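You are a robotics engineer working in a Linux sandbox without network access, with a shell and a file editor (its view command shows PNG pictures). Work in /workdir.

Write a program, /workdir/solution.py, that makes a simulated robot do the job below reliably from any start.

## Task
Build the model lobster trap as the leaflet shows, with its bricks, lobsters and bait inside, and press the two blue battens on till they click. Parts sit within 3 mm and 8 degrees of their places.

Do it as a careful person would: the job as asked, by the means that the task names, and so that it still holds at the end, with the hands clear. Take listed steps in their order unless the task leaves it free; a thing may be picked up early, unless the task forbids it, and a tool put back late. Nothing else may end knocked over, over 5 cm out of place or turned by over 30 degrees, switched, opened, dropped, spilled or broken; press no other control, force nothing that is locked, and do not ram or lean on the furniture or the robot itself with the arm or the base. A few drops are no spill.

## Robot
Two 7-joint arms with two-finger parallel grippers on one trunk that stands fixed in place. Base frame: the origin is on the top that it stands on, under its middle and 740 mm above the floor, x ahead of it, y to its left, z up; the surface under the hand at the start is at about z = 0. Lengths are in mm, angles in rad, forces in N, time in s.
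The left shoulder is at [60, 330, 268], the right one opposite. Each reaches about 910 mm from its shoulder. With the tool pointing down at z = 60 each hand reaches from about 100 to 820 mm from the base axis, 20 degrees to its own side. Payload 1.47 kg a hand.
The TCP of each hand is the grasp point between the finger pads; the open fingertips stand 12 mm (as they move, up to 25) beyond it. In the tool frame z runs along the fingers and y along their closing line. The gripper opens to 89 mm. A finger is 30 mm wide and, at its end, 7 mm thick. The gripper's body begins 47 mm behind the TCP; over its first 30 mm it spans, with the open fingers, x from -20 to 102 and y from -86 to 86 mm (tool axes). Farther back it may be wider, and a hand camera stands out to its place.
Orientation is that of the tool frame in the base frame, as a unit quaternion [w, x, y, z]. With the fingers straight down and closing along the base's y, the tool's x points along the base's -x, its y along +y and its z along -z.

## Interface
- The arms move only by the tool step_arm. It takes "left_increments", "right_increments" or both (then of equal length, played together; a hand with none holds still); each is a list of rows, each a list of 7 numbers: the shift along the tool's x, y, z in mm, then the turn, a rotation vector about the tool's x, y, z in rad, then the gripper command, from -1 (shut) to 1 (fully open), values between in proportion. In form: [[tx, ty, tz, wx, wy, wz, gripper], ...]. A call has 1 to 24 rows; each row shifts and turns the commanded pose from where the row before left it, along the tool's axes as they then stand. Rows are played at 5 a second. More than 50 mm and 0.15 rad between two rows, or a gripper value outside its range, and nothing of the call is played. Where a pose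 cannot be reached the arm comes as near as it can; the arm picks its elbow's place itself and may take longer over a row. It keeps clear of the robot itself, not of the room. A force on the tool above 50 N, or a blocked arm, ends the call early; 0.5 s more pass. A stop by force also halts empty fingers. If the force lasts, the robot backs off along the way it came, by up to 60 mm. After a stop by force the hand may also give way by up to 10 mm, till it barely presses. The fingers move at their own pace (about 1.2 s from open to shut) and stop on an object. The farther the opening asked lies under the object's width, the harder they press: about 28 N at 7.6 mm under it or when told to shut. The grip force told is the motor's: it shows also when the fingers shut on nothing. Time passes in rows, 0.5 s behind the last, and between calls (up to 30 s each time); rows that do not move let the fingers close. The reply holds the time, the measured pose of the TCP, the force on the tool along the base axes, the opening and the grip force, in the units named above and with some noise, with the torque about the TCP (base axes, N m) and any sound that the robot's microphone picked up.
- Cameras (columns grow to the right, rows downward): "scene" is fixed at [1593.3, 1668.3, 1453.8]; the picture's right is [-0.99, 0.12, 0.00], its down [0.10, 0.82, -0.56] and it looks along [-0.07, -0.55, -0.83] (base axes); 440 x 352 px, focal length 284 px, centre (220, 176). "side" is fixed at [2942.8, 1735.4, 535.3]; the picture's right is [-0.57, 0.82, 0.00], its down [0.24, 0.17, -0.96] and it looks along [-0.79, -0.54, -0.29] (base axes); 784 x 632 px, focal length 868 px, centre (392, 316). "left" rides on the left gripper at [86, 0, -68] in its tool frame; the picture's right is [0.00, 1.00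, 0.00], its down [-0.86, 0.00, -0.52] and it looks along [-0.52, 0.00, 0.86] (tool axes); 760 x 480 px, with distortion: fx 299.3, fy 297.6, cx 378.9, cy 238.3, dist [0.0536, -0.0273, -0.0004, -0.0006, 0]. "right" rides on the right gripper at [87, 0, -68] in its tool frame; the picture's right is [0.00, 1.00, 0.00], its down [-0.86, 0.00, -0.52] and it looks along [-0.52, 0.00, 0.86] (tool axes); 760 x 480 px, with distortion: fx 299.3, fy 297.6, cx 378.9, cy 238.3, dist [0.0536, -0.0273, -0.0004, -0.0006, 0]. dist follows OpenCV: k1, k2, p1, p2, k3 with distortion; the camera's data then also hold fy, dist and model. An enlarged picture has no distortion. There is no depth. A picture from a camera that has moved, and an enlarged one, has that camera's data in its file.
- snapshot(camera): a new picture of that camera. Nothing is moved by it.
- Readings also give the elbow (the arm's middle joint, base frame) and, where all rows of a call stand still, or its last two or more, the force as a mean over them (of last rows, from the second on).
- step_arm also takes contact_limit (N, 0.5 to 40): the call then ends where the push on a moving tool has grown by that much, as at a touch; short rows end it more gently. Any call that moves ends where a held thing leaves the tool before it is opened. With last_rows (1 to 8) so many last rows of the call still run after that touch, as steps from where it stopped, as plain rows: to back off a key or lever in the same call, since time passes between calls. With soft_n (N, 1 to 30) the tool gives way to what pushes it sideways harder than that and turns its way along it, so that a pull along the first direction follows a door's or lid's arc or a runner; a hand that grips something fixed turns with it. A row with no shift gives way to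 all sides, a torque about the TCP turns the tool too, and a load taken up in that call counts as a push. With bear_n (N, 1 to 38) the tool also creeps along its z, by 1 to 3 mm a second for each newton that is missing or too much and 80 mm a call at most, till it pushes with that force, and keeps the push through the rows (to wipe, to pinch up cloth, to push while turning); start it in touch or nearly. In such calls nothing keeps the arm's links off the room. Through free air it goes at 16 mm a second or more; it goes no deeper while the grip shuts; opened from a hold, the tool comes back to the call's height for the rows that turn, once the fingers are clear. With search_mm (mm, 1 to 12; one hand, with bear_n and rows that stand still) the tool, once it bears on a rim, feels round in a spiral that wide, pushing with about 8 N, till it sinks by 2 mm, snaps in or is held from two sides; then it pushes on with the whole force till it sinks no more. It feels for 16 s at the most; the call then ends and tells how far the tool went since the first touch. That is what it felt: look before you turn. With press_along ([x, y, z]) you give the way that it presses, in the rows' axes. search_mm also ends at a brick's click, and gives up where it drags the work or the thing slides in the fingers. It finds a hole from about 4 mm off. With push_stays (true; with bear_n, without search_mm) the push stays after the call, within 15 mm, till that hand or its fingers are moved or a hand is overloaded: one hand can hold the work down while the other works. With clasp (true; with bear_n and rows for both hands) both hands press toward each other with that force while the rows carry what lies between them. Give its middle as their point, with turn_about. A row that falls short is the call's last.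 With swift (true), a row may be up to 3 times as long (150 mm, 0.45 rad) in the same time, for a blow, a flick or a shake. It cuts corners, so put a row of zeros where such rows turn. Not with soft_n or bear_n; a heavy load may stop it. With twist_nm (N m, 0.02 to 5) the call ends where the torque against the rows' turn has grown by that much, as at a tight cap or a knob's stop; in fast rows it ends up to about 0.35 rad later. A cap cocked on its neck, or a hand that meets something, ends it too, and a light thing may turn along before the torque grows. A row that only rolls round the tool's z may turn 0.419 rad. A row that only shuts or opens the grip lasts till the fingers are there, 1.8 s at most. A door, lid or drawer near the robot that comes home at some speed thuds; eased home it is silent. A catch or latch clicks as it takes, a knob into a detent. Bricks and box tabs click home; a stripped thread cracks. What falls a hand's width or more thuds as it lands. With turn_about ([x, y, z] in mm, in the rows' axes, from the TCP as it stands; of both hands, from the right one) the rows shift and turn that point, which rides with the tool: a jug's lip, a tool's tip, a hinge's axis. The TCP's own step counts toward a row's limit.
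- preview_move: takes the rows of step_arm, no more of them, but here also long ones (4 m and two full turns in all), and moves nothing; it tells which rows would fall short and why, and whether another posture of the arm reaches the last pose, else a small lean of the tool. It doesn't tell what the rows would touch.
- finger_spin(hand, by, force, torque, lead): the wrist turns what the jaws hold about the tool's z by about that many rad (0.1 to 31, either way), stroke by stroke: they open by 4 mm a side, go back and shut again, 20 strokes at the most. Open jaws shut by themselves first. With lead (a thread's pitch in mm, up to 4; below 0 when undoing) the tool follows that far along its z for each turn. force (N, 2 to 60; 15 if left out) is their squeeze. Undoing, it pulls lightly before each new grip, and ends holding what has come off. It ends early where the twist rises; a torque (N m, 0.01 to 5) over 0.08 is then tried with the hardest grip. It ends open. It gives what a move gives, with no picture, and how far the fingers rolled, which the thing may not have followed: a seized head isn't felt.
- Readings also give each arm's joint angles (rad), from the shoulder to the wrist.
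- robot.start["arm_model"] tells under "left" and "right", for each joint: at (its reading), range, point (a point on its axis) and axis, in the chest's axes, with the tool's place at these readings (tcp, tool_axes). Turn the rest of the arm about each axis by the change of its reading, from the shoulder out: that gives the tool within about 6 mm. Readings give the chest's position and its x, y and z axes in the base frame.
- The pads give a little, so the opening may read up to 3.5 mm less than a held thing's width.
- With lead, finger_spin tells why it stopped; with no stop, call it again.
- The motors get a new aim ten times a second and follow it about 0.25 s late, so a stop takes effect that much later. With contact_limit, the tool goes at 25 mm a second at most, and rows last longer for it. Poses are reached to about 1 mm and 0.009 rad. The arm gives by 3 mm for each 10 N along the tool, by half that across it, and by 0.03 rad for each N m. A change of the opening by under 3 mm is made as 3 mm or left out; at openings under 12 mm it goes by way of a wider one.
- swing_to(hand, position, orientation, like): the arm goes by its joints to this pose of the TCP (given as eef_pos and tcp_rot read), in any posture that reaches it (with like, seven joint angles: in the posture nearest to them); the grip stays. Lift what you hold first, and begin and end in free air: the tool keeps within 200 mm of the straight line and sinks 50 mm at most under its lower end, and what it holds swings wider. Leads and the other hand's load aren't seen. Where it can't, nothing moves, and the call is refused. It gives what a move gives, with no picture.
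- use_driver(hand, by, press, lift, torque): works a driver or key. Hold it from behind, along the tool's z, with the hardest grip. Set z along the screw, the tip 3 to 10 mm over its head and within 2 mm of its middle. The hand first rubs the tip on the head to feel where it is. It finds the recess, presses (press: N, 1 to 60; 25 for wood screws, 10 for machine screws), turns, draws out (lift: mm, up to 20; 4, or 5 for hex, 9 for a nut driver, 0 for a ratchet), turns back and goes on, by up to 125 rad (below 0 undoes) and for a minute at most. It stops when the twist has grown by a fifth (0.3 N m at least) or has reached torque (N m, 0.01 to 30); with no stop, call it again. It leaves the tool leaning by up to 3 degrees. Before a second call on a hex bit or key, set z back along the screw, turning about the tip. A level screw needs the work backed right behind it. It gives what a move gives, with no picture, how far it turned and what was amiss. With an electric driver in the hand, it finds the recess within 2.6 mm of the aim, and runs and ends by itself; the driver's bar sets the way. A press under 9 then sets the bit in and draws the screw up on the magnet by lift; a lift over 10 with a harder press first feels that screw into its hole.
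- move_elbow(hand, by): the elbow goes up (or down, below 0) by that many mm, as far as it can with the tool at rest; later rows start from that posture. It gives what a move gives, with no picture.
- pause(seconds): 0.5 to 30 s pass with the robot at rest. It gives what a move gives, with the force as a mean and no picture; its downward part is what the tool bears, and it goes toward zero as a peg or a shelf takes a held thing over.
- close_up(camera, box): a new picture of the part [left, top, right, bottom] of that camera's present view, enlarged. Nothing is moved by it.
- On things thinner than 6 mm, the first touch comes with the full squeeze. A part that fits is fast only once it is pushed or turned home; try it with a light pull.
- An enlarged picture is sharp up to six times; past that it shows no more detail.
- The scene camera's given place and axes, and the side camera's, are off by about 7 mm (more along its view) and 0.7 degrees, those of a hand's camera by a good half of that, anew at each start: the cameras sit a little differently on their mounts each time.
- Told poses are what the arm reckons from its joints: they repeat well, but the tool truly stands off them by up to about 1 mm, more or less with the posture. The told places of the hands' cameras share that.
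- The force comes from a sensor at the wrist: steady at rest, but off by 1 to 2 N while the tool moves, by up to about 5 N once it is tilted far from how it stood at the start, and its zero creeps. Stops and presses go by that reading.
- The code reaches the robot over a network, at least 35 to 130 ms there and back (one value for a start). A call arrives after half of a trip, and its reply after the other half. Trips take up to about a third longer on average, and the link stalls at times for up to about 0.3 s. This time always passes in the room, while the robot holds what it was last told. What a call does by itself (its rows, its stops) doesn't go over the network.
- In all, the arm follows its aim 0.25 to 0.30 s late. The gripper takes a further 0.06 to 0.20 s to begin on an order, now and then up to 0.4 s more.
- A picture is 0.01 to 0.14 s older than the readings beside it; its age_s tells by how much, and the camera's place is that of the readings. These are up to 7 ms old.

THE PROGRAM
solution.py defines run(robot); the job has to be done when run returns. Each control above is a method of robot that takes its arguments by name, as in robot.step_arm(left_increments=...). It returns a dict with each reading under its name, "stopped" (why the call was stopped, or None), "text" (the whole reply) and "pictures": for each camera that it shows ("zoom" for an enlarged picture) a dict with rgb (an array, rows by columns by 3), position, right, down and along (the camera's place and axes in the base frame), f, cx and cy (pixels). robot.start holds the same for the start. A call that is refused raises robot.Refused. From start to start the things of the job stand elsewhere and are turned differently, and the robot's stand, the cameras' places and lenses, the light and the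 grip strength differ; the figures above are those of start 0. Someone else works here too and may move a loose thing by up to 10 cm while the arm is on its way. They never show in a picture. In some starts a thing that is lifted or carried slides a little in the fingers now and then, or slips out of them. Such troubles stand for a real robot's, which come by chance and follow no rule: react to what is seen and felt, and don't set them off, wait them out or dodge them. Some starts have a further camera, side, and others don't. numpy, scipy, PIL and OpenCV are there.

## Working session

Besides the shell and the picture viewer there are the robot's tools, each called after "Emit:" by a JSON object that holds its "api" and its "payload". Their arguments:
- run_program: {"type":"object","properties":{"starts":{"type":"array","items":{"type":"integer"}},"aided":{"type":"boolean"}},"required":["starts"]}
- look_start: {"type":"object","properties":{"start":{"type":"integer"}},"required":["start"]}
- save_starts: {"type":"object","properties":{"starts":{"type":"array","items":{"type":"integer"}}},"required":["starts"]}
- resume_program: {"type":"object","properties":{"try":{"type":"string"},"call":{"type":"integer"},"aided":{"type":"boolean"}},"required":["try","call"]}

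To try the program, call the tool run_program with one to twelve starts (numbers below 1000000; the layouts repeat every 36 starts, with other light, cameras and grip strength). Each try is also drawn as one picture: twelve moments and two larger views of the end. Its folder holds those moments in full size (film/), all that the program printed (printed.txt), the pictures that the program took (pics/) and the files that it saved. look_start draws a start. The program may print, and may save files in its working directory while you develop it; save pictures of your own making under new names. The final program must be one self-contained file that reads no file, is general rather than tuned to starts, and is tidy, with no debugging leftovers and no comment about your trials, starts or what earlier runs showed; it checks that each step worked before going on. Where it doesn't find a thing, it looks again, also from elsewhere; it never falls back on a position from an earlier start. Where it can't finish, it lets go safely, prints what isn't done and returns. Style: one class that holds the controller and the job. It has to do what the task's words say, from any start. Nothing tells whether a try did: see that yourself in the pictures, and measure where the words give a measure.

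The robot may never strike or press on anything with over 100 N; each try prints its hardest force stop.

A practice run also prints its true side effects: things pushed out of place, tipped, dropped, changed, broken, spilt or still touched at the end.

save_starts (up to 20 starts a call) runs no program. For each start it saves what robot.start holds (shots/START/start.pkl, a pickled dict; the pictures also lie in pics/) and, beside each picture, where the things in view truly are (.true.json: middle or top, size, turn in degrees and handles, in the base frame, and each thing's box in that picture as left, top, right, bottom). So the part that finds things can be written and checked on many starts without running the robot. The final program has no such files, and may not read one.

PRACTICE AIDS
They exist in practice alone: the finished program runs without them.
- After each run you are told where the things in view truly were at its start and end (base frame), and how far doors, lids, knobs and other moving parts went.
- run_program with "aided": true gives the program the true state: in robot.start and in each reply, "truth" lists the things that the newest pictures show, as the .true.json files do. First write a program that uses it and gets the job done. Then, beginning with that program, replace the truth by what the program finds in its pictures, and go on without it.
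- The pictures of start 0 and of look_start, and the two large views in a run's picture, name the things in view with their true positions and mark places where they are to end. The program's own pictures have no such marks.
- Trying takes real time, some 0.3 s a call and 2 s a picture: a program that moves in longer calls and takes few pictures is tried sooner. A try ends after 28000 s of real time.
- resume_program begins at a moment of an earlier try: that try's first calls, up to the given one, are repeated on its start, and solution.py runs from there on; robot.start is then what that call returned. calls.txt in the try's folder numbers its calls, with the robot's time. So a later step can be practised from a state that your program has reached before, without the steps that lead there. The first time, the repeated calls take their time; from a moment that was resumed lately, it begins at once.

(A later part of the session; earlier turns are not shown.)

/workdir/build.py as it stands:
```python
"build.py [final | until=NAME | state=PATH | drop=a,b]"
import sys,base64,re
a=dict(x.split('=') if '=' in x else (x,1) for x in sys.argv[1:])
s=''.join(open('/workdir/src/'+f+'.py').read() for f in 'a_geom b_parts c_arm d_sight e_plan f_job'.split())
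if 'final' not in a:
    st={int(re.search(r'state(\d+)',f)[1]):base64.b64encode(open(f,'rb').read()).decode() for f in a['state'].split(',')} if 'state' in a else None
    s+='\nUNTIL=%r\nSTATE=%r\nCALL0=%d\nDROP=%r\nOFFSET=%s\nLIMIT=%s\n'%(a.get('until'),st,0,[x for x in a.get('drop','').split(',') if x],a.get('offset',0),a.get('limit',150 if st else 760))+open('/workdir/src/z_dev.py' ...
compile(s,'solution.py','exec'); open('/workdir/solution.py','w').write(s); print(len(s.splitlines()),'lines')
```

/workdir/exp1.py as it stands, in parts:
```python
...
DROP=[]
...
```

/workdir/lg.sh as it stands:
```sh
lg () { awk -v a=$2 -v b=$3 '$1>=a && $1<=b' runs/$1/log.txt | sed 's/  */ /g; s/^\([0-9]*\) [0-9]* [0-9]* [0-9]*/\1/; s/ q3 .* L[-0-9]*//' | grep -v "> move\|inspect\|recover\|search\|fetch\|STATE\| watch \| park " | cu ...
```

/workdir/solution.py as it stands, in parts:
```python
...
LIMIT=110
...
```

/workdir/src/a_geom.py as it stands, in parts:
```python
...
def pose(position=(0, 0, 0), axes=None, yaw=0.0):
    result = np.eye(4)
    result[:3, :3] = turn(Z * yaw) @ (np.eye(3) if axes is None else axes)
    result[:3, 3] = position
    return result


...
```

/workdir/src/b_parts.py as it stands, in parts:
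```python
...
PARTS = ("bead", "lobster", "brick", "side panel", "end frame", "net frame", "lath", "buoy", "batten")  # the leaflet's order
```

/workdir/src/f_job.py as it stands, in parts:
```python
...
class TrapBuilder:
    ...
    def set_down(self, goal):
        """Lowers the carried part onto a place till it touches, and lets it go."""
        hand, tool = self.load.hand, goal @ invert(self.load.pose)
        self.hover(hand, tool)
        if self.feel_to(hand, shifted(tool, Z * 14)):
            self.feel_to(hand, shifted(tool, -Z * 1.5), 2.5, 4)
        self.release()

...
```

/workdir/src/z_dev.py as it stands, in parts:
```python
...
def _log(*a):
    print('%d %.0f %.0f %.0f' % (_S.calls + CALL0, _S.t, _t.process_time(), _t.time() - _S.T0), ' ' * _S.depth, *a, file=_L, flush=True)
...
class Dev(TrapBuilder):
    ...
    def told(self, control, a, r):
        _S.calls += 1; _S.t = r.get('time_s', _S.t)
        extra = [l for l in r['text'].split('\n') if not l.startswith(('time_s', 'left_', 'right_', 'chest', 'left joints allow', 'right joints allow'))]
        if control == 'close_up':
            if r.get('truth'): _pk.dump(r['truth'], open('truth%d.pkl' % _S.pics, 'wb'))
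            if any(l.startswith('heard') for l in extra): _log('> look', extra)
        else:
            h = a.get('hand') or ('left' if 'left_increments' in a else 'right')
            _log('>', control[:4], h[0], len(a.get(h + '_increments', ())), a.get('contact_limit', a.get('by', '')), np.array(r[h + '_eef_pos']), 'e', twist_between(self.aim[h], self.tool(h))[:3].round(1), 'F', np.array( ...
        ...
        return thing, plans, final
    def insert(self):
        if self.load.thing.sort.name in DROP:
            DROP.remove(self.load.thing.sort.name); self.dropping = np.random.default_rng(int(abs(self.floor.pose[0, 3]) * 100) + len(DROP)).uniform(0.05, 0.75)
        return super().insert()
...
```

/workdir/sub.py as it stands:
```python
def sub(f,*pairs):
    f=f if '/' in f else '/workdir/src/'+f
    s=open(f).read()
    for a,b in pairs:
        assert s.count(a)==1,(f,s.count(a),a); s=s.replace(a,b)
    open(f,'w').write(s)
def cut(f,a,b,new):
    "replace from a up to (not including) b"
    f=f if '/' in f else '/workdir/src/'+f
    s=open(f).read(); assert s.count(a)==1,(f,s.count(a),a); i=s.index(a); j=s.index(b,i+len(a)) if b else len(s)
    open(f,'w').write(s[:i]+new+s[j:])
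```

```bash
cd /workdir; . ./lg.sh; lg 031_start42 565 720 140 | grep -v "> step [lr] [0-9]* \[\|^[0-9]* #\|> swin\|release" | head -70
```

```text
565 plan none
565 make_room [677.28 61.07 112. ]
565 HINDRANCES batten []
565 shoving 
565 shove left [635.49 177.52 27.5 ] [-129.5 -11.42 0. ]
568 > step l 24 8 [635.7 177.9 47.3] e [ 0.2 -0.4 -0. ] F [-0.3 -0.4 -0.8] g 0.0 hardest press of base, trunk or arm so far: 55 N | stops so
569 > step l 8 5 [635.6 178.2 27.5] e [ 0.2 -0.6 -0.3] F [-0.4 -0.1 -0.4] g 0.0 hardest press of base, trunk or arm so far: 55 N | stops so 
570 > step l 24 5 [520.9 167.7 27.4] e [15. -0.3 -0.1] F [-0.2 0. -0.4] g 0.0 hardest press of base, trunk or arm so far: 55 N | stops so fa
571 > step l 3 5 [506.5 166.1 28.3] e [ 0.5 0.5 -0.7] F [ 0.2 -0.2 -0.1] g 0.0 hardest press of base, trunk or arm so far: 55 N | stops so f
572 > step l 2 8 [515. 167.2 27.9] e [ 0.6 -0.5 0.2] F [ 0.1 -0.1 -0.8] g 0.0 hardest press of base, trunk or arm so far: 55 N | stops so fa
573 review [482.57 156.8 4.9 ]
579 locate #3 batten [0, 1, 2] 0.88/0.97[431. 146. 6.]
579 review [562.85 50.8 23. ]
588 audit 
588 handover 
588 detour 
588 plan left 1.85 16 26 [431.27 146.13 6. ] z [ 0. -0.02 -1. ] to [405. 587.5 4.72] z [ 0. -0. -1.] False
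588 lay_down 
588 pick False
591 > step l 22 8 [381.3 125.4 47. ] e [-0.3 0.1 -1.3] F [-0.2 -0.5 -0.4] g 26.4 hardest press of base, trunk or arm so far: 55 N | stops so
593 > step l 2 8 [381.4 125. 39.1] e [0.2 0.1 0.7] F [-0.3 -0.1 -0.4] g 26.4 hardest press of base, trunk or arm so far: 55 N | stops so far
594 > step l 3 8 [381.9 124.9 29.4] e [-0.2 0. -0.2] F [-0.4 -0.1 -0.4] g 26.4 hardest press of base, trunk or arm so far: 55 N | stops so f
596 set_down [405. 587.5 9.72]
599 > step l 24 8 [461.3 587.1 52. ] e [ 1.3 0.4 -10.3] F [ 0. -0.1 -0.7] g 16.0 hardest press of base, trunk or arm so far: 55 N | stops so
600 > step l 2 8 [461.4 587.2 42.2] e [ 1.4 0.3 -0.5] F [-0.1 -0.4 -0.6] g 16.0 hardest press of base, trunk or arm so far: 55 N | stops so 
601 > step l 7 4 [460.5 587.6 29.8] e [ 0.5 -0.1 -3.6] F [-0.5 -0.7 0.4] g 16.0 hardest press of base, trunk or arm so far: 55 N | stops so 
603 review [405.55 587.33 6.7 ] 158.32185009204596
609 review [562.81 50.84 23. ]
618 audit 
618 plan left 0.58 16 26 [406.01 587.53 5.32] z [-0. 0. -1.] to [677.29 61.53 117. ] z [ 0. 0. -1.] True
618 pick True
623 > step l 22 8 [406.3 587.5 45.4] e [ 0.6 -0.2 -0.4] F [ 0.2 -0.5 -0.3] g 25.6 hardest press of base, trunk or arm so far: 55 N | stops s
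625 > step l 2 8 [407.5 587.8 39. ] e [-0.1 0.2 0.2] F [-0.2 0. -0.3] g 25.6 hardest press of base, trunk or arm so far: 55 N | stops so far
626 > step l 4 8 [407.7 587.8 27.2] e [-0.3 0.2 0.3] F [-0.3 -0.5 -0.4] g 25.6 hardest press of base, trunk or arm so far: 55 N | stops so f
628 insert
630 swing left [582.79 102.64 356.71] 0.0
636 > step l 3 8 [677.7 62.6 152.6] e [-0.3 -0.3 0.2] F [-0.3 -0.1 -0.4] g 16.0 hardest press of base, trunk or arm so far: 55 N | stops so 
638 lower [677.2 62.59 137.56] False
639 > step l 3 8 [677.1 62. 147.5] e [ 0.6 0.2 -0.4] F [ 0.1 -0.4 -0.7] g 16.0 hardest press of base, trunk or arm so far: 55 N | stops so f
640 > step l 5 6 [677.3 61.9 138.2] e [ 0.7 -0. -2.1] F [-0.4 -0.3 2.5] g 16.0 hardest press of base, trunk or arm so far: 55 N | stops so f
642 confirm left [115. 0. 112.]
644 press 
647 > step l 3 8 [678.3 61.1 151.8] e [-0.1 -0.8 -0.1] F [-0.2 -0.7 -0.7] g 0.0 hardest press of base, trunk or arm so far: 55 N | stops so 
648 > step l 10 6 [678.1 60.9 147.6] e [ 0.1 -0.6 -14.9] F [-0.3 -0.3 0.7] g 0.0 hardest press of base, trunk or arm so far: 55 N | stops so
662 SETBACK the batten doesn't click
664 review [677.53 60.91 117.46]
674 audit 
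674 handover 
674 plan left 2.44 16 26 [677.93 60.33 117.52] z [ 0.02 0. -1. ] to [480. 0. 200.] z [ 0.34 -0.62 -0.71] True
674 plan right 2.22 10 20 [677.93 60.33 117.52] z [-0.55 0.48 -0.68] to [480. 0. 200.] z [-0.1 0.72 -0.68] True
674 plan left 2.65 16 26 [677.93 60.33 117.52] z [ 0.34 -0.62 -0.71] to [677.46 61.4 117. ] z [-0. 0. -1.] True
674 pick False
676 LIMIT
676 END rss 217
```

```bash
cd /workdir && tail -2 runs/031_start42/calls.txt | cut -c1-100; ls runs/031_start42 | grep state; python build.py state=runs/031_start42/state674.pkl,runs/025_start38/state461.pkl,runs/025_start40/state310.pkl limit=110
```

```text
675 1440.7 s step_arm
676 1441.6 s move_elbow
state565.pkl
state588.pkl
state618.pkl
state674.pkl
2551 lines
```

Emit:
{"api": "resume_program", "payload": {"try": "031_start42", "call": 674, "aided": true}}

```text
start 42: the program ran to its end; ended at 1567 s after 72 calls; force stops 0; side effects: none; picture: runs/032_start42/film.png
truly, at the start (base frame, mm): trap floor middle [563.0, 51.0, 23.0], turned 5.0 degrees; side panel middle [450.0, -249.0, 52.0], turned 88.0 degrees; side panel middle [400.0, -247.0, 52.0], turned 88.0 degrees; top lath middle [646.0, -255.0, 30.0], turned 88.0 degrees; top lath middle [600.0, -254.0, 30.0], turned 88.0 degrees; top lath middle [554.0, -252.0, 30.0], turned 88.0 degrees; top lath middle [508.0, -251.0, 30.0], turned 88.0 degrees; end frame middle [435.0, 265.0, 61.0], turned 90.0 degrees; end frame middle [435.0, 355.0, 61.0], turned 90.0 degrees; net frame middle [435.0, 310.0, 53.0], turned 90.0 degrees; ballast brick middle [560.0, 270.0, 27.0], turned 90.0 degrees; toy lobster middle [635.0, 290.0, 21.0], turned 90.0 degrees; ballast brick middle [566.0, 328.0, 27.0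], turned -169.0 degrees; toy lobster middle [635.0, 400.0, 21.0], turned 90.0 degrees; bait bead middle [539.0, 455.0, 32.0], turned -131.0 degrees; model buoy middle [569.0, 577.0, 15.0], turned -1.0 degrees
truly, at the end (base frame, mm): trap floor middle [563.0, 51.0, 23.0], turned 5.0 degrees; side panel middle [571.0, -28.0, 55.0], turned 5.0 degrees; side panel middle [556.0, 131.0, 55.0], turned 5.0 degrees; top lath middle [559.0, 105.0, 107.0], turned 5.0 degrees; top lath middle [562.0, 69.0, 107.0], turned -175.0 degrees; top lath middle [565.0, 33.0, 107.0], turned -175.0 degrees; top lath middle [569.0, -3.0, 107.0], turned -175.0 degrees; end frame middle [449.0, 40.0, 64.0], turned -175.0 degrees; end frame middle [678.0, 62.0, 64.0], turned -175.0 degrees; net frame middle [563.0, 51.0, 56.0], turned 6.0 degrees; ballast brick middle [502.0, 98.0, 15.0], turned 5.0 degrees; toy lobster middle [616.0, 92.0, 19.0], turned 5.0 degrees; ballast brick middle [511.0, -7.0, 15.0], turned 5.0 degrees; toy lobster middle [623.0, 20.0, 19.0], turned 5.0 degrees; bait bead middle [506.0, 46.0, 20.0], turned -107.0 degrees; model buoy middle [563.0, 51.0, 138.0], turned 164.0 degrees
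```

```bash
cd /workdir; cat > st.sh <<'E'
#!/bin/bash
# st.sh RUN from to [width]: story without motions and fits
. /workdir/lg.sh; lg $1 $2 $3 ${4:-130} | grep -v "> step\|^[0-9]* #\|> swin\| swing \|release\|audit\|lay_down\|make_room\|shoving\|handover\|detour\|confirm"
E
chmod +x st.sh; ./st.sh 032_start42 674 900
```

```text
674 plan left 2.44 16 26 [677.93 60.33 117.52] z [ 0.02 0. -1. ] to [480. 0. 200.] z [ 0.34 -0.62 -0.71] True
674 plan right 2.22 10 20 [677.93 60.33 117.52] z [-0.55 0.48 -0.68] to [480. 0. 200.] z [-0.1 0.72 -0.68] True
674 plan left 2.65 16 26 [677.93 60.33 117.52] z [ 0.34 -0.62 -0.71] to [677.46 61.4 117. ] z [-0. 0. -1.] True
674 pick False
683 hand_over 
696 hand_over 
709 insert
719 lower [673.88 103.9 137.04] False
725 press 
735 DONE batten
735 review [562.84 50.72 23. ]
742 stand_back
746 END rss 204
```

```bash
cd /workdir && python - <<'E'
from sub import *
sub('z_dev.py',("""    def insert(self):
""","""    def insert(self):
        if DROP and DROP[0].isdigit(): DROP[:] = np.random.default_rng(int(abs(self.floor.pose[0, 3]) * 1000)).choice(PARTS[1:], int(DROP[0]), replace=False).tolist(); _log('TO DROP', DROP)
"""),("uniform(0.05, 0.75)","uniform(0.2, 0.8)"),
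("'right joints allow'))]","'right joints allow', 'hardest press'))]"))
E
cp -r src src_032; python build.py drop=3 limit=800
```

```text
2552 lines
```

Emit:
{"api": "run_program", "payload": {"starts": [186,197,201,202,180,181,183,184,188,190,192,193], "aided": true}}

```text
start 186: the program ran to its end; ended at 1231 s after 589 calls; force stops 0; side effects: none; picture: runs/033_start186/film.png
truly, at the start (base frame, mm): trap floor middle [563.0, 51.0, 23.0], turned 5.0 degrees; side panel middle [450.0, -249.0, 52.0], turned 88.0 degrees; side panel middle [400.0, -247.0, 52.0], turned 88.0 degrees; top lath middle [646.0, -255.0, 30.0], turned 88.0 degrees; top lath middle [600.0, -254.0, 30.0], turned 88.0 degrees; top lath middle [554.0, -252.0, 30.0], turned 88.0 degrees; top lath middle [508.0, -251.0, 30.0], turned 88.0 degrees; end frame middle [435.0, 265.0, 61.0], turned 90.0 degrees; end frame middle [435.0, 355.0, 61.0], turned 90.0 degrees; net frame middle [435.0, 310.0, 53.0], turned 90.0 degrees; ballast brick middle [560.0, 270.0, 27.0], turned 90.0 degrees; toy lobster middle [635.0, 290.0, 21.0], turned 90.0 degrees; ballast brick middle [566.0, 328.0, 27.0], turned -169.0 degrees; toy lobster middle [635.0, 400.0, 21.0], turned 90.0 degrees; bait bead middle [539.0, 455.0, 32.0], turned -131.0 degrees; model buoy middle [569.0, 577.0, 15.0], turned -1.0 degrees
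truly, at the end (base frame, mm): trap floor middle [564.0, 51.0, 23.0], turned 5.0 degrees; side panel middle [557.0, 130.0, 55.0], turned 5.0 degrees; side panel middle [571.0, -29.0, 55.0], turned 5.0 degrees; top lath middle [566.0, 33.0, 107.0], turned -175.0 degrees; top lath middle [562.0, 69.0, 107.0], turned -175.0 degrees; top lath middle [559.0, 104.0, 107.0], turned 5.0 degrees; top lath middle [569.0, -3.0, 107.0], turned -174.0 degrees; end frame middle [449.0, 40.0, 64.0], turned -175.0 degrees; end frame middle [678.0, 62.0, 64.0], turned -175.0 degrees; net frame middle [564.0, 50.0, 56.0], turned -174.0 degrees; ballast brick middle [502.0, 98.0, 15.0], turned 5.0 degrees; toy lobster middle [616.0, 91.0, 19.0], turned 5.0 degrees; ballast brick middle [511.0, -8.0, 15.0], turned 5.0 degrees; toy lobster middle [623.0, 20.0, 19.0], turned 5.0 degrees; bait bead middle [506.0, 45.0, 20.0], turned -40.0 degrees; model buoy middle [563.0, 50.0, 138.0], turned -76.0 degrees

start 197: the program ran to its end; ended at 1339 s after 643 calls; force stops 0; side effects: none; picture: runs/033_start197/film.png
truly, at the start (base frame, mm): trap floor middle [530.0, 76.0, 23.0], turned 90.0 degrees; side panel middle [431.0, -219.0, 52.0], turned 91.0 degrees; side panel middle [381.0, -220.0, 52.0], turned 91.0 degrees; top lath middle [627.0, -216.0, 30.0], turned 91.0 degrees; top lath middle [581.0, -217.0, 30.0], turned 91.0 degrees; top lath middle [535.0, -218.0, 30.0], turned 91.0 degrees; top lath middle [489.0, -218.0, 30.0], turned 91.0 degrees; end frame middle [428.0, 265.0, 61.0], turned 94.0 degrees; end frame middle [422.0, 355.0, 61.0], turned 94.0 degrees; net frame middle [425.0, 310.0, 53.0], turned 94.0 degrees; ballast brick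 middle [468.0, 535.0, 12.0], turned -174.0 degrees; toy lobster middle [626.0, 303.0, 21.0], turned 94.0 degrees; ballast brick middle [553.0, 327.0, 27.0], turned -7.0 degrees; toy lobster middle [618.0, 413.0, 21.0], turned 94.0 degrees; bait bead middle [547.0, 433.0, 32.0], turned 94.0 degrees; model buoy middle [544.0, 483.0, 53.0], turned 94.0 degrees
truly, at the end (base frame, mm): trap floor middle [531.0, 75.0, 23.0], turned 90.0 degrees; side panel middle [611.0, 75.0, 55.0], turned -90.0 degrees; side panel middle [451.0, 75.0, 55.0], turned 90.0 degrees; top lath middle [513.0, 74.0, 107.0], turned 90.0 degrees; top lath middle [550.0, 75.0, 107.0], turned 90.0 degrees; top lath middle [477.0, 74.0, 107.0], turned 90.0 degrees; top lath middle [585.0, 75.0, 107.0], turned 90.0 degrees; end frame middle [532.0, -40.0, 64.0], turned 90.0 degrees; end frame middle [531.0, 190.0, 64.0], turned 90.0 degrees; net frame middle [531.0, 75.0, 56.0], turned 90.0 degrees; ballast brick middle [479.0, 17.0, 15.0], turned 91.0 degrees; toy lobster middle [496.0, 132.0, 19.0], turned 90.0 degrees; ballast brick middle [585.0, 18.0, 15.0], turned 91.0 degrees; toy lobster middle [568.0, 131.0, 19.0], turned 90.0 degrees; bait bead middle [532.0, 18.0, 20.0], turned 173.0 degrees; model buoy middle [532.0, 75.0, 138.0], turned 97.0 degrees

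start 201: the program ran to its end; ended at 1508 s after 634 calls; force stops 0; side effects: none; picture: runs/033_start201/film.png
truly, at the start (base frame, mm): trap floor middle [550.0, -111.0, 23.0], turned -168.0 degrees; side panel middle [439.0, -421.0, 52.0], turned 91.0 degrees; side panel middle [389.0, -422.0, 52.0], turned 91.0 degrees; top lath middle [635.0, -418.0, 30.0], turned 91.0 degrees; top lath middle [589.0, -418.0, 30.0], turned 91.0 degrees; top lath middle [543.0, -419.0, 30.0], turned 91.0 degrees; top lath middle [497.0, -420.0, 30.0], turned 91.0 degrees; end frame middle [435.0, 65.0, 61.0], turned 90.0 degrees; end frame middle [435.0, 155.0, 61.0], turned 90.0 degrees; net frame middle [435.0, 110.0, 53.0], turned 90.0 degrees; ballast brick middle [560.0, 70.0, 27.0], turned 90.0 degrees; toy lobster middle [635.0, 90.0, 21.0], turned 90.0 degrees; ballast brick middle [559.0, 175.0, 27.0], turned -99.0 degrees; toy lobster middle [635.0, 200.0, 21.0], turned 90.0 degrees; bait bead middle [576.0, 236.0, 32.0], turned 114.0 degrees; model buoy middle [623.0, 279.0, 33.0], turned -135.0 degrees
truly, at the end (base frame, mm): trap floor middle [551.0, -111.0, 23.0], turned -168.0 degrees; side panel middle [488.0, 392.0, 46.0], turned -168.0 degrees; side panel middle [534.0, -33.0, 55.0], turned 12.0 degrees; top lath middle [635.0, -418.0, 30.0], turned 91.0 degrees; top lath middle [589.0, -418.0, 30.0], turned 91.0 degrees; top lath middle [543.0, -419.0, 30.0], turned 91.0 degrees; top lath middle [497.0, -420.0, 30.0], turned 91.0 degrees; end frame middle [439.0, -135.0, 64.0], turned 12.0 degrees; end frame middle [663.0, -87.0, 64.0], turned -168.0 degrees; net frame middle [197.0, -537.0, 8.0], turned 88.0 degrees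; ballast brick middle [596.0, -47.0, 15.0], turned -168.0 degrees; toy lobster middle [503.0, -157.0, 19.0], turned -168.0 degrees; ballast brick middle [619.0, -151.0, 15.0], turned 13.0 degrees; toy lobster middle [488.0, -88.0, 19.0], turned -168.0 degrees; bait bead middle [608.0, -99.0, 20.0], turned 13.0 degrees; model buoy middle [623.0, 279.0, 33.0], turned -135.0 degrees
Stopped because there is no free way for the arm. Not fitted: side panel, net frame, lath, lath, lath, lath, buoy, batten, batten.

start 202: the program ran to its end; ended at 1206 s after 578 calls; force stops 0; side effects: none; picture: runs/033_start202/film.png
truly, at the start (base frame, mm): trap floor middle [519.0, 51.0, 23.0], turned 90.0 degrees; side panel middle [431.0, -256.0, 52.0], turned 93.0 degrees; side panel middle [381.0, -259.0, 52.0], turned 93.0 degrees; top lath middle [627.0, -246.0, 30.0], turned 93.0 degrees; top lath middle [581.0, -248.0, 30.0], turned 93.0 degrees; top lath middle [535.0, -251.0, 30.0], turned 93.0 degrees; top lath middle [489.0, -253.0, 30.0], turned 93.0 degrees; end frame middle [425.0, 266.0, 61.0], turned 94.0 degrees; end frame middle [418.0, 356.0, 61.0], turned 94.0 degrees; net frame middle [422.0, 311.0, 53.0], turned 94.0 degrees; ballast brick middle [692.0, 298.0, 14.0], turned 102.0 degrees; toy lobster middle [623.0, 306.0, 21.0], turned 94.0 degrees; ballast brick middle [543.0, 365.0, 27.0], turned 94.0 degrees; toy lobster middle [614.0, 416.0, 21.0], turned 94.0 degrees; bait bead middle [543.0, 435.0, 32.0], turned 94.0 degrees; model buoy middle [539.0, 485.0, 53.0], turned 94.0 degrees
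truly, at the end (base frame, mm): trap floor middle [519.0, 51.0, 23.0], turned 90.0 degrees; side panel middle [599.0, 51.0, 55.0], turned 90.0 degrees; side panel middle [439.0, 51.0, 55.0], turned 90.0 degrees; top lath middle [501.0, 51.0, 107.0], turned 90.0 degrees; top lath middle [538.0, 51.0, 107.0], turned 90.0 degrees; top lath middle [574.0, 51.0, 107.0], turned 90.0 degrees; top lath middle [465.0, 51.0, 107.0], turned 90.0 degrees; end frame middle [519.0, -64.0, 64.0], turned -90.0 degrees; end frame middle [519.0, 166.0, 64.0], turned 90.0 degrees; net frame middle [519.0, 51.0, 56.0], turned -90.0 degrees; ballast brick middle [466.0, -7.0, 15.0], turned 90.0 degrees; toy lobster middle [554.0, 108.0, 19.0], turned 90.0 degrees; ballast brick middle [572.0, -7.0, 15.0], turned 90.0 degrees; toy lobster middle [482.0, 107.0, 19.0], turned 91.0 degrees; bait bead middle [519.0, -6.0, 20.0], turned 113.0 degrees; model buoy middle [519.0, 51.0, 138.0], turned -119.0 degrees

start 180: the program ran to its end; ended at 1318 s after 630 calls; force stops 0; side effects: none; picture: runs/033_start180/film.png
truly, at the start (base frame, mm): trap floor middle [495.0, 69.0, 23.0], turned 166.0 degrees; side panel middle [433.0, -234.0, 52.0], turned 90.0 degrees; side panel middle [383.0, -234.0, 52.0], turned 90.0 degrees; top lath middle [629.0, -233.0, 30.0], turned 90.0 degrees; top lath middle [583.0, -234.0, 30.0], turned 90.0 degrees; top lath middle [537.0, -234.0, 30.0], turned 90.0 degrees; top lath middle [491.0, -234.0, 30.0], turned 90.0 degrees; end frame middle [435.0, 265.0, 61.0], turned 90.0 degrees; end frame middle [435.0, 355.0, 61.0], turned 90.0 degrees; net frame middle [435.0, 310.0, 53.0], turned 90.0 degrees; ballast brick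 middle [560.0, 270.0, 27.0], turned 90.0 degrees; toy lobster middle [635.0, 290.0, 21.0], turned 90.0 degrees; ballast brick middle [560.0, 355.0, 27.0], turned 90.0 degrees; toy lobster middle [635.0, 400.0, 21.0], turned 90.0 degrees; bait bead middle [565.0, 425.0, 32.0], turned 90.0 degrees; model buoy middle [584.0, 575.0, 15.0], turned 179.0 degrees
truly, at the end (base frame, mm): trap floor middle [495.0, 69.0, 23.0], turned 166.0 degrees; side panel middle [515.0, 147.0, 55.0], turned 166.0 degrees; side panel middle [476.0, -8.0, 55.0], turned 166.0 degrees; top lath middle [483.0, 17.0, 107.0], turned 166.0 degrees; top lath middle [491.0, 52.0, 107.0], turned 166.0 degrees; top lath middle [500.0, 87.0, 107.0], turned 166.0 degrees; top lath middle [508.0, 122.0, 107.0], turned 166.0 degrees; end frame middle [384.0, 97.0, 64.0], turned -14.0 degrees; end frame middle [607.0, 42.0, 64.0], turned -14.0 degrees; net frame middle [495.0, 70.0, 56.0], turned -14.0 degrees; ballast brick middle [539.0, 4.0, 15.0], turned 166.0 degrees; toy lobster middle [432.0, 48.0, 19.0], turned 166.0 degrees; ballast brick middle [563.0, 107.0, 15.0], turned -14.0 degrees; toy lobster middle [449.0, 118.0, 19.0], turned 165.0 degrees; bait bead middle [552.0, 56.0, 20.0], turned 38.0 degrees; model buoy middle [495.0, 70.0, 138.0], turned -143.0 degrees

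start 181: the program ran to its end; ended at 1297 s after 614 calls; force stops 0; side effects: none; picture: runs/033_start181/film.png
truly, at the start (base frame, mm): trap floor middle [495.0, 60.0, 23.0], turned 79.0 degrees; side panel middle [436.0, -247.0, 52.0], turned 88.0 degrees; side panel middle [386.0, -245.0, 52.0], turned 88.0 degrees; top lath middle [632.0, -255.0, 30.0], turned 88.0 degrees; top lath middle [586.0, -253.0, 30.0], turned 88.0 degrees; top lath middle [540.0, -251.0, 30.0], turned 88.0 degrees; top lath middle [494.0, -249.0, 30.0], turned 88.0 degrees; end frame middle [404.0, 261.0, 61.0], turned 91.0 degrees; end frame middle [403.0, 351.0, 61.0], turned 91.0 degrees; net frame middle [403.0, 306.0, 53.0], turned 91.0 degrees; ballast brick middle [690.0, 332.0, 9.0], turned 86.0 degrees; toy lobster middle [604.0, 288.0, 21.0], turned 91.0 degrees; ballast brick middle [514.0, 315.0, 27.0], turned -28.0 degrees; toy lobster middle [602.0, 398.0, 21.0], turned 91.0 degrees; bait bead middle [508.0, 397.0, 32.0], turned -115.0 degrees; model buoy middle [532.0, 472.0, 53.0], turned 91.0 degrees
truly, at the end (base frame, mm): trap floor middle [495.0, 60.0, 23.0], turned 79.0 degrees; side panel middle [573.0, 45.0, 55.0], turned 79.0 degrees; side panel middle [417.0, 75.0, 55.0], turned 79.0 degrees; top lath middle [441.0, 70.0, 107.0], turned -101.0 degrees; top lath middle [477.0, 63.0, 107.0], turned 79.0 degrees; top lath middle [547.0, 49.0, 107.0], turned 79.0 degrees; top lath middle [512.0, 56.0, 107.0], turned 79.0 degrees; end frame middle [517.0, 173.0, 64.0], turned 79.0 degrees; end frame middle [473.0, -53.0, 64.0], turned 79.0 degrees; net frame middle [495.0, 60.0, 56.0], turned 79.0 degrees; ballast brick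 middle [432.0, 14.0, 15.0], turned 79.0 degrees; toy lobster middle [470.0, 123.0, 19.0], turned 79.0 degrees; ballast brick middle [537.0, -7.0, 15.0], turned -101.0 degrees; toy lobster middle [541.0, 109.0, 19.0], turned 79.0 degrees; bait bead middle [484.0, 3.0, 20.0], turned -101.0 degrees; model buoy middle [494.0, 60.0, 138.0], turned -168.0 degrees

start 183: the program ran to its end; ended at 1350 s after 618 calls; force stops 0; side effects: none; picture: runs/033_start183/film.png
truly, at the start (base frame, mm): trap floor middle [441.0, -24.0, 23.0], turned 143.0 degrees; side panel middle [620.0, -270.0, 52.0], turned 132.0 degrees; side panel middle [583.0, -304.0, 52.0], turned 132.0 degrees; top lath middle [765.0, -139.0, 30.0], turned 132.0 degrees; top lath middle [731.0, -170.0, 30.0], turned 132.0 degrees; top lath middle [697.0, -201.0, 30.0], turned 132.0 degrees; top lath middle [663.0, -232.0, 30.0], turned 132.0 degrees; end frame middle [262.0, 71.0, 61.0], turned 135.0 degrees; end frame middle [198.0, 134.0, 61.0], turned 135.0 degrees; net frame middle [230.0, 102.0, 53.0], turned 135.0 degrees; ballast brick middle [413.0, 315.0, 12.0], turned -46.0 degrees; toy lobster middle [385.0, 230.0, 21.0], turned 135.0 degrees; ballast brick middle [286.0, 223.0, 27.0], turned 135.0 degrees; toy lobster middle [307.0, 308.0, 21.0], turned 135.0 degrees; bait bead middle [240.0, 276.0, 32.0], turned 135.0 degrees; model buoy middle [205.0, 311.0, 53.0], turned 135.0 degrees
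truly, at the end (base frame, mm): trap floor middle [441.0, -25.0, 23.0], turned 142.0 degrees; side panel middle [391.0, -89.0, 55.0], turned -38.0 degrees; side panel middle [490.0, 38.0, 55.0], turned -38.0 degrees; top lath middle [408.0, -68.0, 107.0], turned 142.0 degrees; top lath middle [429.0, -40.0, 107.0], turned 142.0 degrees; top lath middle [452.0, -11.0, 107.0], turned 142.0 degrees; top lath middle [474.0, 17.0, 107.0], turned -38.0 degrees; end frame middle [531.0, -96.0, 64.0], turned 142.0 degrees; end frame middle [350.0, 45.0, 64.0], turned 142.0 degrees; net frame middle [441.0, -25.0, 56.0], turned 142.0 degrees; ballast brick middle [453.0, -102.0, 15.0], turned -38.0 degrees; toy lobster middle [419.0, 37.0, 19.0], turned 142.0 degrees; ballast brick middle [519.0, -19.0, 15.0], turned 142.0 degrees; toy lobster middle [374.0, -20.0, 19.0], turned 141.0 degrees; bait bead middle [487.0, -61.0, 20.0], turned -27.0 degrees; model buoy middle [441.0, -25.0, 138.0], turned 118.0 degrees

start 184: the program ran to its end; ended at 1413 s after 652 calls; force stops 0; side effects: none; picture: runs/033_start184/film.png
truly, at the start (base frame, mm): trap floor middle [511.0, 76.0, 23.0], turned 95.0 degrees; side panel middle [448.0, -253.0, 52.0], turned 90.0 degrees; side panel middle [398.0, -253.0, 52.0], turned 90.0 degrees; top lath middle [644.0, -253.0, 30.0], turned 90.0 degrees; top lath middle [598.0, -253.0, 30.0], turned 90.0 degrees; top lath middle [552.0, -253.0, 30.0], turned 90.0 degrees; top lath middle [506.0, -253.0, 30.0], turned 90.0 degrees; end frame middle [435.0, 265.0, 61.0], turned 90.0 degrees; end frame middle [435.0, 355.0, 61.0], turned 90.0 degrees; net frame middle [435.0, 310.0, 53.0], turned 90.0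 degrees; ballast brick middle [560.0, 270.0, 27.0], turned 90.0 degrees; toy lobster middle [635.0, 290.0, 21.0], turned 90.0 degrees; ballast brick middle [560.0, 355.0, 27.0], turned 90.0 degrees; toy lobster middle [635.0, 400.0, 21.0], turned 90.0 degrees; bait bead middle [561.0, 414.0, 32.0], turned -80.0 degrees; model buoy middle [619.0, 574.0, 15.0], turned -1.0 degrees
truly, at the end (base frame, mm): trap floor middle [512.0, 76.0, 23.0], turned 95.0 degrees; side panel middle [592.0, 83.0, 55.0], turned -85.0 degrees; side panel middle [432.0, 69.0, 55.0], turned 95.0 degrees; top lath middle [530.0, 77.0, 107.0], turned 95.0 degrees; top lath middle [493.0, 74.0, 107.0], turned 95.0 degrees; top lath middle [565.0, 80.0, 107.0], turned 95.0 degrees; top lath middle [457.0, 71.0, 107.0], turned 95.0 degrees; end frame middle [521.0, -39.0, 64.0], turned 95.0 degrees; end frame middle [502.0, 190.0, 64.0], turned 95.0 degrees; net frame middle [512.0, 75.0, 56.0], turned -85.0 degrees; ballast brick middle [570.0, 22.0, 15.0], turned 95.0 degrees; toy lobster middle [543.0, 135.0, 19.0], turned 98.0 degrees; ballast brick middle [463.0, 13.0, 15.0], turned 95.0 degrees; toy lobster middle [472.0, 129.0, 19.0], turned 95.0 degrees; bait bead middle [516.0, 18.0, 20.0], turned -106.0 degrees; model buoy middle [511.0, 75.0, 138.0], turned 139.0 degrees

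start 188: the program ran to its end; ended at 1250 s after 585 calls; force stops 0; side effects: none; picture: runs/033_start188/film.png
truly, at the start (base frame, mm): trap floor middle [503.0, -123.0, 23.0], turned 157.0 degrees; side panel middle [431.0, -425.0, 52.0], turned 88.0 degrees; side panel middle [382.0, -424.0, 52.0], turned 88.0 degrees; top lath middle [627.0, -430.0, 30.0], turned 88.0 degrees; top lath middle [581.0, -429.0, 30.0], turned 88.0 degrees; top lath middle [535.0, -428.0, 30.0], turned 88.0 degrees; top lath middle [489.0, -427.0, 30.0], turned 88.0 degrees; end frame middle [435.0, 65.0, 61.0], turned 90.0 degrees; end frame middle [435.0, 155.0, 61.0], turned 90.0 degrees; net frame middle [435.0, 110.0, 53.0], turned 90.0 degrees; ballast brick middle [560.0, 70.0, 27.0], turned 90.0 degrees; toy lobster middle [635.0, 90.0, 21.0], turned 90.0 degrees; ballast brick middle [546.0, 141.0, 27.0], turned -75.0 degrees; toy lobster middle [635.0, 200.0, 21.0], turned 90.0 degrees; bait bead middle [565.0, 225.0, 32.0], turned 90.0 degrees; model buoy middle [565.0, 275.0, 53.0], turned 90.0 degrees
truly, at the end (base frame, mm): trap floor middle [503.0, -123.0, 23.0], turned 157.0 degrees; side panel middle [535.0, -50.0, 55.0], turned 157.0 degrees; side panel middle [472.0, -197.0, 55.0], turned -23.0 degrees; top lath middle [510.0, -106.0, 107.0], turned 157.0 degrees; top lath middle [524.0, -73.0, 107.0], turned 157.0 degrees; top lath middle [496.0, -140.0, 107.0], turned 157.0 degrees; top lath middle [482.0, -173.0, 107.0], turned 157.0 degrees; end frame middle [609.0, -168.0, 64.0], turned 157.0 degrees; end frame middle [397.0, -79.0, 64.0], turned -23.0 degrees; net frame middle [503.0, -123.0, 56.0], turned -23.0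 degrees; ballast brick middle [577.0, -96.0, 15.0], turned 157.0 degrees; toy lobster middle [466.0, -69.0, 19.0], turned 157.0 degrees; ballast brick middle [536.0, -194.0, 15.0], turned 157.0 degrees; toy lobster middle [438.0, -135.0, 19.0], turned 157.0 degrees; bait bead middle [556.0, -146.0, 20.0], turned 96.0 degrees; model buoy middle [503.0, -123.0, 138.0], turned -149.0 degrees

start 190: the program ran to its end; ended at 1124 s after 540 calls; force stops 0; side effects: none; picture: runs/033_start190/film.png
truly, at the start (base frame, mm): trap floor middle [473.0, -33.0, 23.0], turned 90.0 degrees; side panel middle [438.0, -322.0, 52.0], turned 87.0 degrees; side panel middle [388.0, -319.0, 52.0], turned 87.0 degrees; top lath middle [634.0, -332.0, 30.0], turned 87.0 degrees; top lath middle [588.0, -330.0, 30.0], turned 87.0 degrees; top lath middle [542.0, -328.0, 30.0], turned 87.0 degrees; top lath middle [496.0, -325.0, 30.0], turned 87.0 degrees; end frame middle [410.0, 168.0, 61.0], turned 88.0 degrees; end frame middle [414.0, 257.0, 61.0], turned 88.0 degrees; net frame middle [412.0, 212.0, 53.0], turned 88.0 degrees; ballast brick middle [681.0, 381.0, 22.0], turned 152.0 degrees; toy lobster middle [611.0, 184.0, 21.0], turned 88.0 degrees; ballast brick middle [528.0, 238.0, 27.0], turned 5.0 degrees; toy lobster middle [616.0, 294.0, 21.0], turned 88.0 degrees; bait bead middle [547.0, 322.0, 32.0], turned 88.0 degrees; model buoy middle [549.0, 372.0, 53.0], turned 88.0 degrees
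truly, at the end (base frame, mm): trap floor middle [473.0, -34.0, 23.0], turned 90.0 degrees; side panel middle [552.0, -34.0, 55.0], turned 90.0 degrees; side panel middle [393.0, -33.0, 55.0], turned 90.0 degrees; top lath middle [454.0, -34.0, 107.0], turned 90.0 degrees; top lath middle [418.0, -34.0, 107.0], turned 90.0 degrees; top lath middle [526.0, -34.0, 107.0], turned 90.0 degrees; top lath middle [491.0, -34.0, 107.0], turned 90.0 degrees; end frame middle [473.0, 81.0, 64.0], turned 90.0 degrees; end frame middle [472.0, -149.0, 64.0], turned -90.0 degrees; net frame middle [472.0, -34.0, 56.0], turned -90.0 degrees; ballast brick middle [419.0, -91.0, 15.0], turned 90.0 degrees; toy lobster middle [509.0, 22.0, 19.0], turned 90.0 degrees; ballast brick middle [525.0, -91.0, 15.0], turned -90.0 degrees; toy lobster middle [437.0, 22.0, 19.0], turned 90.0 degrees; bait bead middle [473.0, -92.0, 20.0], turned 111.0 degrees; model buoy middle [472.0, -34.0, 138.0], turned 63.0 degrees

start 192: the program ran to its end; ended at 1463 s after 702 calls; force stops 0; side effects: none; picture: runs/033_start192/film.png
truly, at the start (base frame, mm): trap floor middle [491.0, -45.0, 23.0], turned 88.0 degrees; side panel middle [437.0, -347.0, 52.0], turned 88.0 degrees; side panel middle [387.0, -345.0, 52.0], turned 88.0 degrees; top lath middle [633.0, -354.0, 30.0], turned 88.0 degrees; top lath middle [587.0, -352.0, 30.0], turned 88.0 degrees; top lath middle [541.0, -351.0, 30.0], turned 88.0 degrees; top lath middle [495.0, -349.0, 30.0], turned 88.0 degrees; end frame middle [440.0, 162.0, 61.0], turned 91.0 degrees; end frame middle [439.0, 252.0, 61.0], turned 91.0 degrees; net frame middle [440.0, 207.0, 53.0], turned 91.0 degrees;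 ballast brick middle [565.0, 170.0, 27.0], turned 91.0 degrees; toy lobster middle [640.0, 191.0, 21.0], turned 91.0 degrees; ballast brick middle [564.0, 255.0, 27.0], turned 91.0 degrees; toy lobster middle [638.0, 301.0, 21.0], turned 91.0 degrees; bait bead middle [581.0, 350.0, 32.0], turned 64.0 degrees; model buoy middle [639.0, 478.0, 15.0], turned -105.0 degrees
truly, at the end (base frame, mm): trap floor middle [491.0, -45.0, 23.0], turned 88.0 degrees; side panel middle [571.0, -47.0, 55.0], turned -92.0 degrees; side panel middle [411.0, -42.0, 55.0], turned 88.0 degrees; top lath middle [510.0, -45.0, 107.0], turned 88.0 degrees; top lath middle [473.0, -44.0, 107.0], turned 88.0 degrees; top lath middle [438.0, -43.0, 107.0], turned 88.0 degrees; top lath middle [545.0, -46.0, 107.0], turned 88.0 degrees; end frame middle [488.0, -160.0, 64.0], turned -92.0 degrees; end frame middle [495.0, 70.0, 64.0], turned 88.0 degrees; net frame middle [491.0, -45.0, 56.0], turned 88.0 degrees; ballast brick middle [542.0, -104.0, 15.0], turned 88.0 degrees; toy lobster middle [457.0, 12.0, 19.0], turned 88.0 degrees; ballast brick middle [437.0, -101.0, 15.0], turned 88.0 degrees; toy lobster middle [528.0, 10.0, 19.0], turned 88.0 degrees; bait bead middle [489.0, -101.0, 20.0], turned -76.0 degrees; model buoy middle [491.0, -45.0, 138.0], turned 135.0 degrees

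start 193: the program ran to its end; ended at 809 s after 373 calls; force stops 0; side effects: none; picture: runs/033_start193/film.png
truly, at the start (base frame, mm): trap floor middle [486.0, 71.0, 23.0], turned 83.0 degrees; side panel middle [436.0, -226.0, 52.0], turned 91.0 degrees; side panel middle [386.0, -227.0, 52.0], turned 91.0 degrees; top lath middle [632.0, -224.0, 30.0], turned 91.0 degrees; top lath middle [586.0, -224.0, 30.0], turned 91.0 degrees; top lath middle [540.0, -225.0, 30.0], turned 91.0 degrees; top lath middle [494.0, -226.0, 30.0], turned 91.0 degrees; end frame middle [435.0, 265.0, 61.0], turned 90.0 degrees; end frame middle [435.0, 355.0, 61.0], turned 90.0 degrees; net frame middle [435.0, 310.0, 53.0], turned 90.0 degrees; ballast brick middle [560.0, 270.0, 27.0], turned 90.0 degrees; toy lobster middle [635.0, 290.0, 21.0], turned 90.0 degrees; ballast brick middle [560.0, 355.0, 27.0], turned 90.0 degrees; toy lobster middle [635.0, 400.0, 21.0], turned 90.0 degrees; bait bead middle [543.0, 419.0, 32.0], turned -107.0 degrees; model buoy middle [619.0, 472.0, 33.0], turned 20.0 degrees
truly, at the end (base frame, mm): trap floor middle [486.0, 71.0, 23.0], turned 83.0 degrees; side panel middle [565.0, 61.0, 55.0], turned 83.0 degrees; side panel middle [404.0, 550.0, 6.0], turned 0.0 degrees; top lath middle [632.0, -224.0, 30.0], turned 91.0 degrees; top lath middle [586.0, -224.0, 30.0], turned 91.0 degrees; top lath middle [540.0, -225.0, 30.0], turned 91.0 degrees; top lath middle [494.0, -226.0, 30.0], turned 91.0 degrees; end frame middle [471.0, -43.0, 64.0], turned -97.0 degrees; end frame middle [435.0, 355.0, 61.0], turned 90.0 degrees; net frame middle [435.0, 310.0, 53.0], turned 90.0 degrees; ballast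 brick middle [425.0, 21.0, 15.0], turned 82.0 degrees; toy lobster middle [480.0, 130.0, 18.0], turned 100.0 degrees; ballast brick middle [531.0, 7.0, 15.0], turned 83.0 degrees; toy lobster middle [528.0, 122.0, 19.0], turned 81.0 degrees; bait bead middle [479.0, 14.0, 20.0], turned 71.0 degrees; model buoy middle [619.0, 472.0, 33.0], turned 20.0 degrees
Stopped because the fingers can't get at the lobster or its seat. Not fitted: lobster, side panel, end frame, net frame, lath, lath, lath, lath, buoy, batten, batten.
```

```bash
cd /workdir; cat > sm.sh <<'E'
#!/bin/bash
# sm.sh RUNPREFIX : setbacks and oddities per start
for d in runs/$1_start*; do echo "== $d $(tail -1 $d/log.txt | cut -c1-60) done $(grep -c DONE $d/log.txt) retries $(grep -c 'lower.*True' $d/log.txt)"; grep "SETBACK\|Error\|hand_over\|set_down\|leant\|stopped in.*force on the tool was\|blocked\|HINDR\|shove\|LIMIT\|WAYOUT\|TO DROP" $d/log.txt | sed 's/  */ /g; s/^\([0-9]*\) [0-9]* [0-9]* [0-9]*/\1/; s/SETBACK the //; s/ out of the fingers//; s/set_down.*/down/' | cut -c1-${2:-150} | head -${3:-12} | tr '\n' ';'; echo; done
E
./sm.sh 033 70 22
```

```text
== runs/033_start180 630 1318 161 1949  END rss 537 done 17 retries 0
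55 TO DROP ['brick', 'lobster', 'batten'];79 lobster slipped;148 brick slipped;195 hand was stopped while it rose;196 brick slipped;212 down;266 side panel slipped;283 side panel slipped;524 batten slipped;535 > step l 11 [643.4 149.6 171.3] e [-0.5 0.6 -0.5] F [0.4 0.3 0.2] ;537 > step l 2 8 [643.3 148.5 163.2] e [ 0. -0.2 1.1] F [0.2 0.3 0.6] ;539 > step l 2 8 [641.9 149.7 158.9] e [ 0.3 0.1 -0.3] F [0.1 0.1 0.1];580 batten isn't where it was;
== runs/033_start181 614 1297 212 2079  END rss 538 done 18 retries 1
58 TO DROP ['batten', 'side panel', 'net frame'];176 side panel slipped;296 net frame slipped;304 HINDRANCES net frame [];304 HINDRANCES net frame [('side panel', array([573.78, 42.44, 54. ]));313 down;327 WAYOUT [4. 6.93 0. ];338 down;370 hand_over ;405 hand_over ;552 batten slipped;
== runs/033_start183 618 1350 245 2265  END rss 537 done 17 retries 1
61 TO DROP ['brick', 'end frame', 'buoy'];133 brick slipped;180 down;196 > step r 8 [ 374.4 -240.5 249.5] e [-0.6 0.3 0.1] F [0.2 0. 1.4] g;286 end frame slipped;438 hand_over ;452 hand_over ;491 buoy slipped;
== runs/033_start184 652 1413 256 2275  END rss 544 done 17 retries 0
58 TO DROP ['buoy', 'end frame', 'side panel'];171 side panel slipped;188 hand_over ;245 side panel doesn't sit in its seat;266 end frame slipped;274 WAYOUT [-4. -6.93 0. ];280 fingers don't get round the end frame;304 hand_over ;499 down;524 buoy slipped;541 down;
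== runs/033_start186 589 1231 176 1950  END rss 563 done 17 retries 0
57 TO DROP ['batten', 'net frame', 'side panel'];117 brick isn't where it was;189 side panel slipped;207 hand_over ;324 net frame slipped;349 hand_over ;478 down;528 batten slipped;
== runs/033_start188 585 1250 172 1941  END rss 518 done 17 retries 0
55 TO DROP ['side panel', 'end frame', 'lobster'];79 lobster slipped;116 HINDRANCES lobster [];116 shove left [585.85 189.82 53.4 ] [ 5. -129.9 0. ];220 side panel slipped;236 hand_over ;307 end frame slipped;325 hand_over ;
== runs/033_start190 540 1124 146 1800  END rss 542 done 17 retries 0
57 TO DROP ['side panel', 'lath', 'buoy'];168 side panel slipped;314 lath slipped;410 buoy slipped;418 WAYOUT [10. 17.32 0. ];428 down;
== runs/033_start192 702 1463 208 2376  END rss 572 done 18 retries 0
57 TO DROP ['end frame', 'side panel', 'net frame'];170 side panel slipped;186 hand_over ;233 side panel slipped;282 end frame slipped;355 net frame slipped;373 HINDRANCES net frame [];373 HINDRANCES net frame [('side panel', array([410.68, -42.45, 54. ]);381 down;396 WAYOUT [0. 4. 0.];405 down;436 hand_over ;472 hand_over ;596 down;
== runs/033_start193 373 809 140 1274  END rss 537 done 8 retries 0
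55 TO DROP ['end frame', 'buoy', 'lath'];213 end frame slipped;268 HINDRANCES lobster [('side panel', array([406.05, 81.23, 54. ]))];276 down;297 HINDRANCES lobster [];297 HINDRANCES lobster None;297 fingers can't get at the lobster or its seat;305 HINDRANCES lobster [];305 HINDRANCES lobster None;305 fingers can't get at the lobster or its seat;313 HINDRANCES lobster [];313 HINDRANCES lobster None;313 fingers can't get at the lobster or its seat;321 HINDRANCES lobster [];321 HINDRANCES lobster None;321 fingers can't get at the lobster or its seat;329 HINDRANCES lobster [];329 HINDRANCES lobster None;329 fingers can't get at the lobster or its seat;337 HINDRANCES lobster [];337 HINDRANCES lobster None;337 fingers can't get at the lobster or its seat;
== runs/033_start197 643 1339 160 2104  END rss 519 done 17 retries 1
62 TO DROP ['end frame', 'brick', 'net frame'];160 brick slipped;216 down;321 end frame slipped;402 net frame slipped;412 WAYOUT [3.46 2. 0. ];423 hand_over ;
== runs/033_start201 634 1508 188 2236  END rss 545 done 9 retries 0
57 TO DROP ['brick', 'net frame', 'side panel'];129 brick slipped;137 WAYOUT [ 0. 13. 0.];215 side panel slipped;337 net frame slipped;349 HINDRANCES net frame [];349 HINDRANCES net frame [('side panel', array([ 568.16, -188.67, 54. ;357 down;380 down;413 hand_over ;429 SETBACK swing_to was refused: it found no way there; nothing moved;443 SETBACK there is no free way for the arm;456 SETBACK there is no free way for the arm;458 down;490 SETBACK there is no free way for the arm;503 SETBACK there is no free way for the arm;517 SETBACK there is no free way for the arm;519 down;551 SETBACK there is no free way for the arm;569 SETBACK there is no free way for the arm;583 SETBACK there is no free way for the arm;585 down;
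== runs/033_start202 578 1206 171 1911  END rss 533 done 17 retries 0
57 TO DROP ['batten', 'side panel', 'net frame'];171 side panel slipped;192 hand_over ;306 net frame slipped;322 hand_over ;363 lath isn't where it was;497 batten slipped;
```

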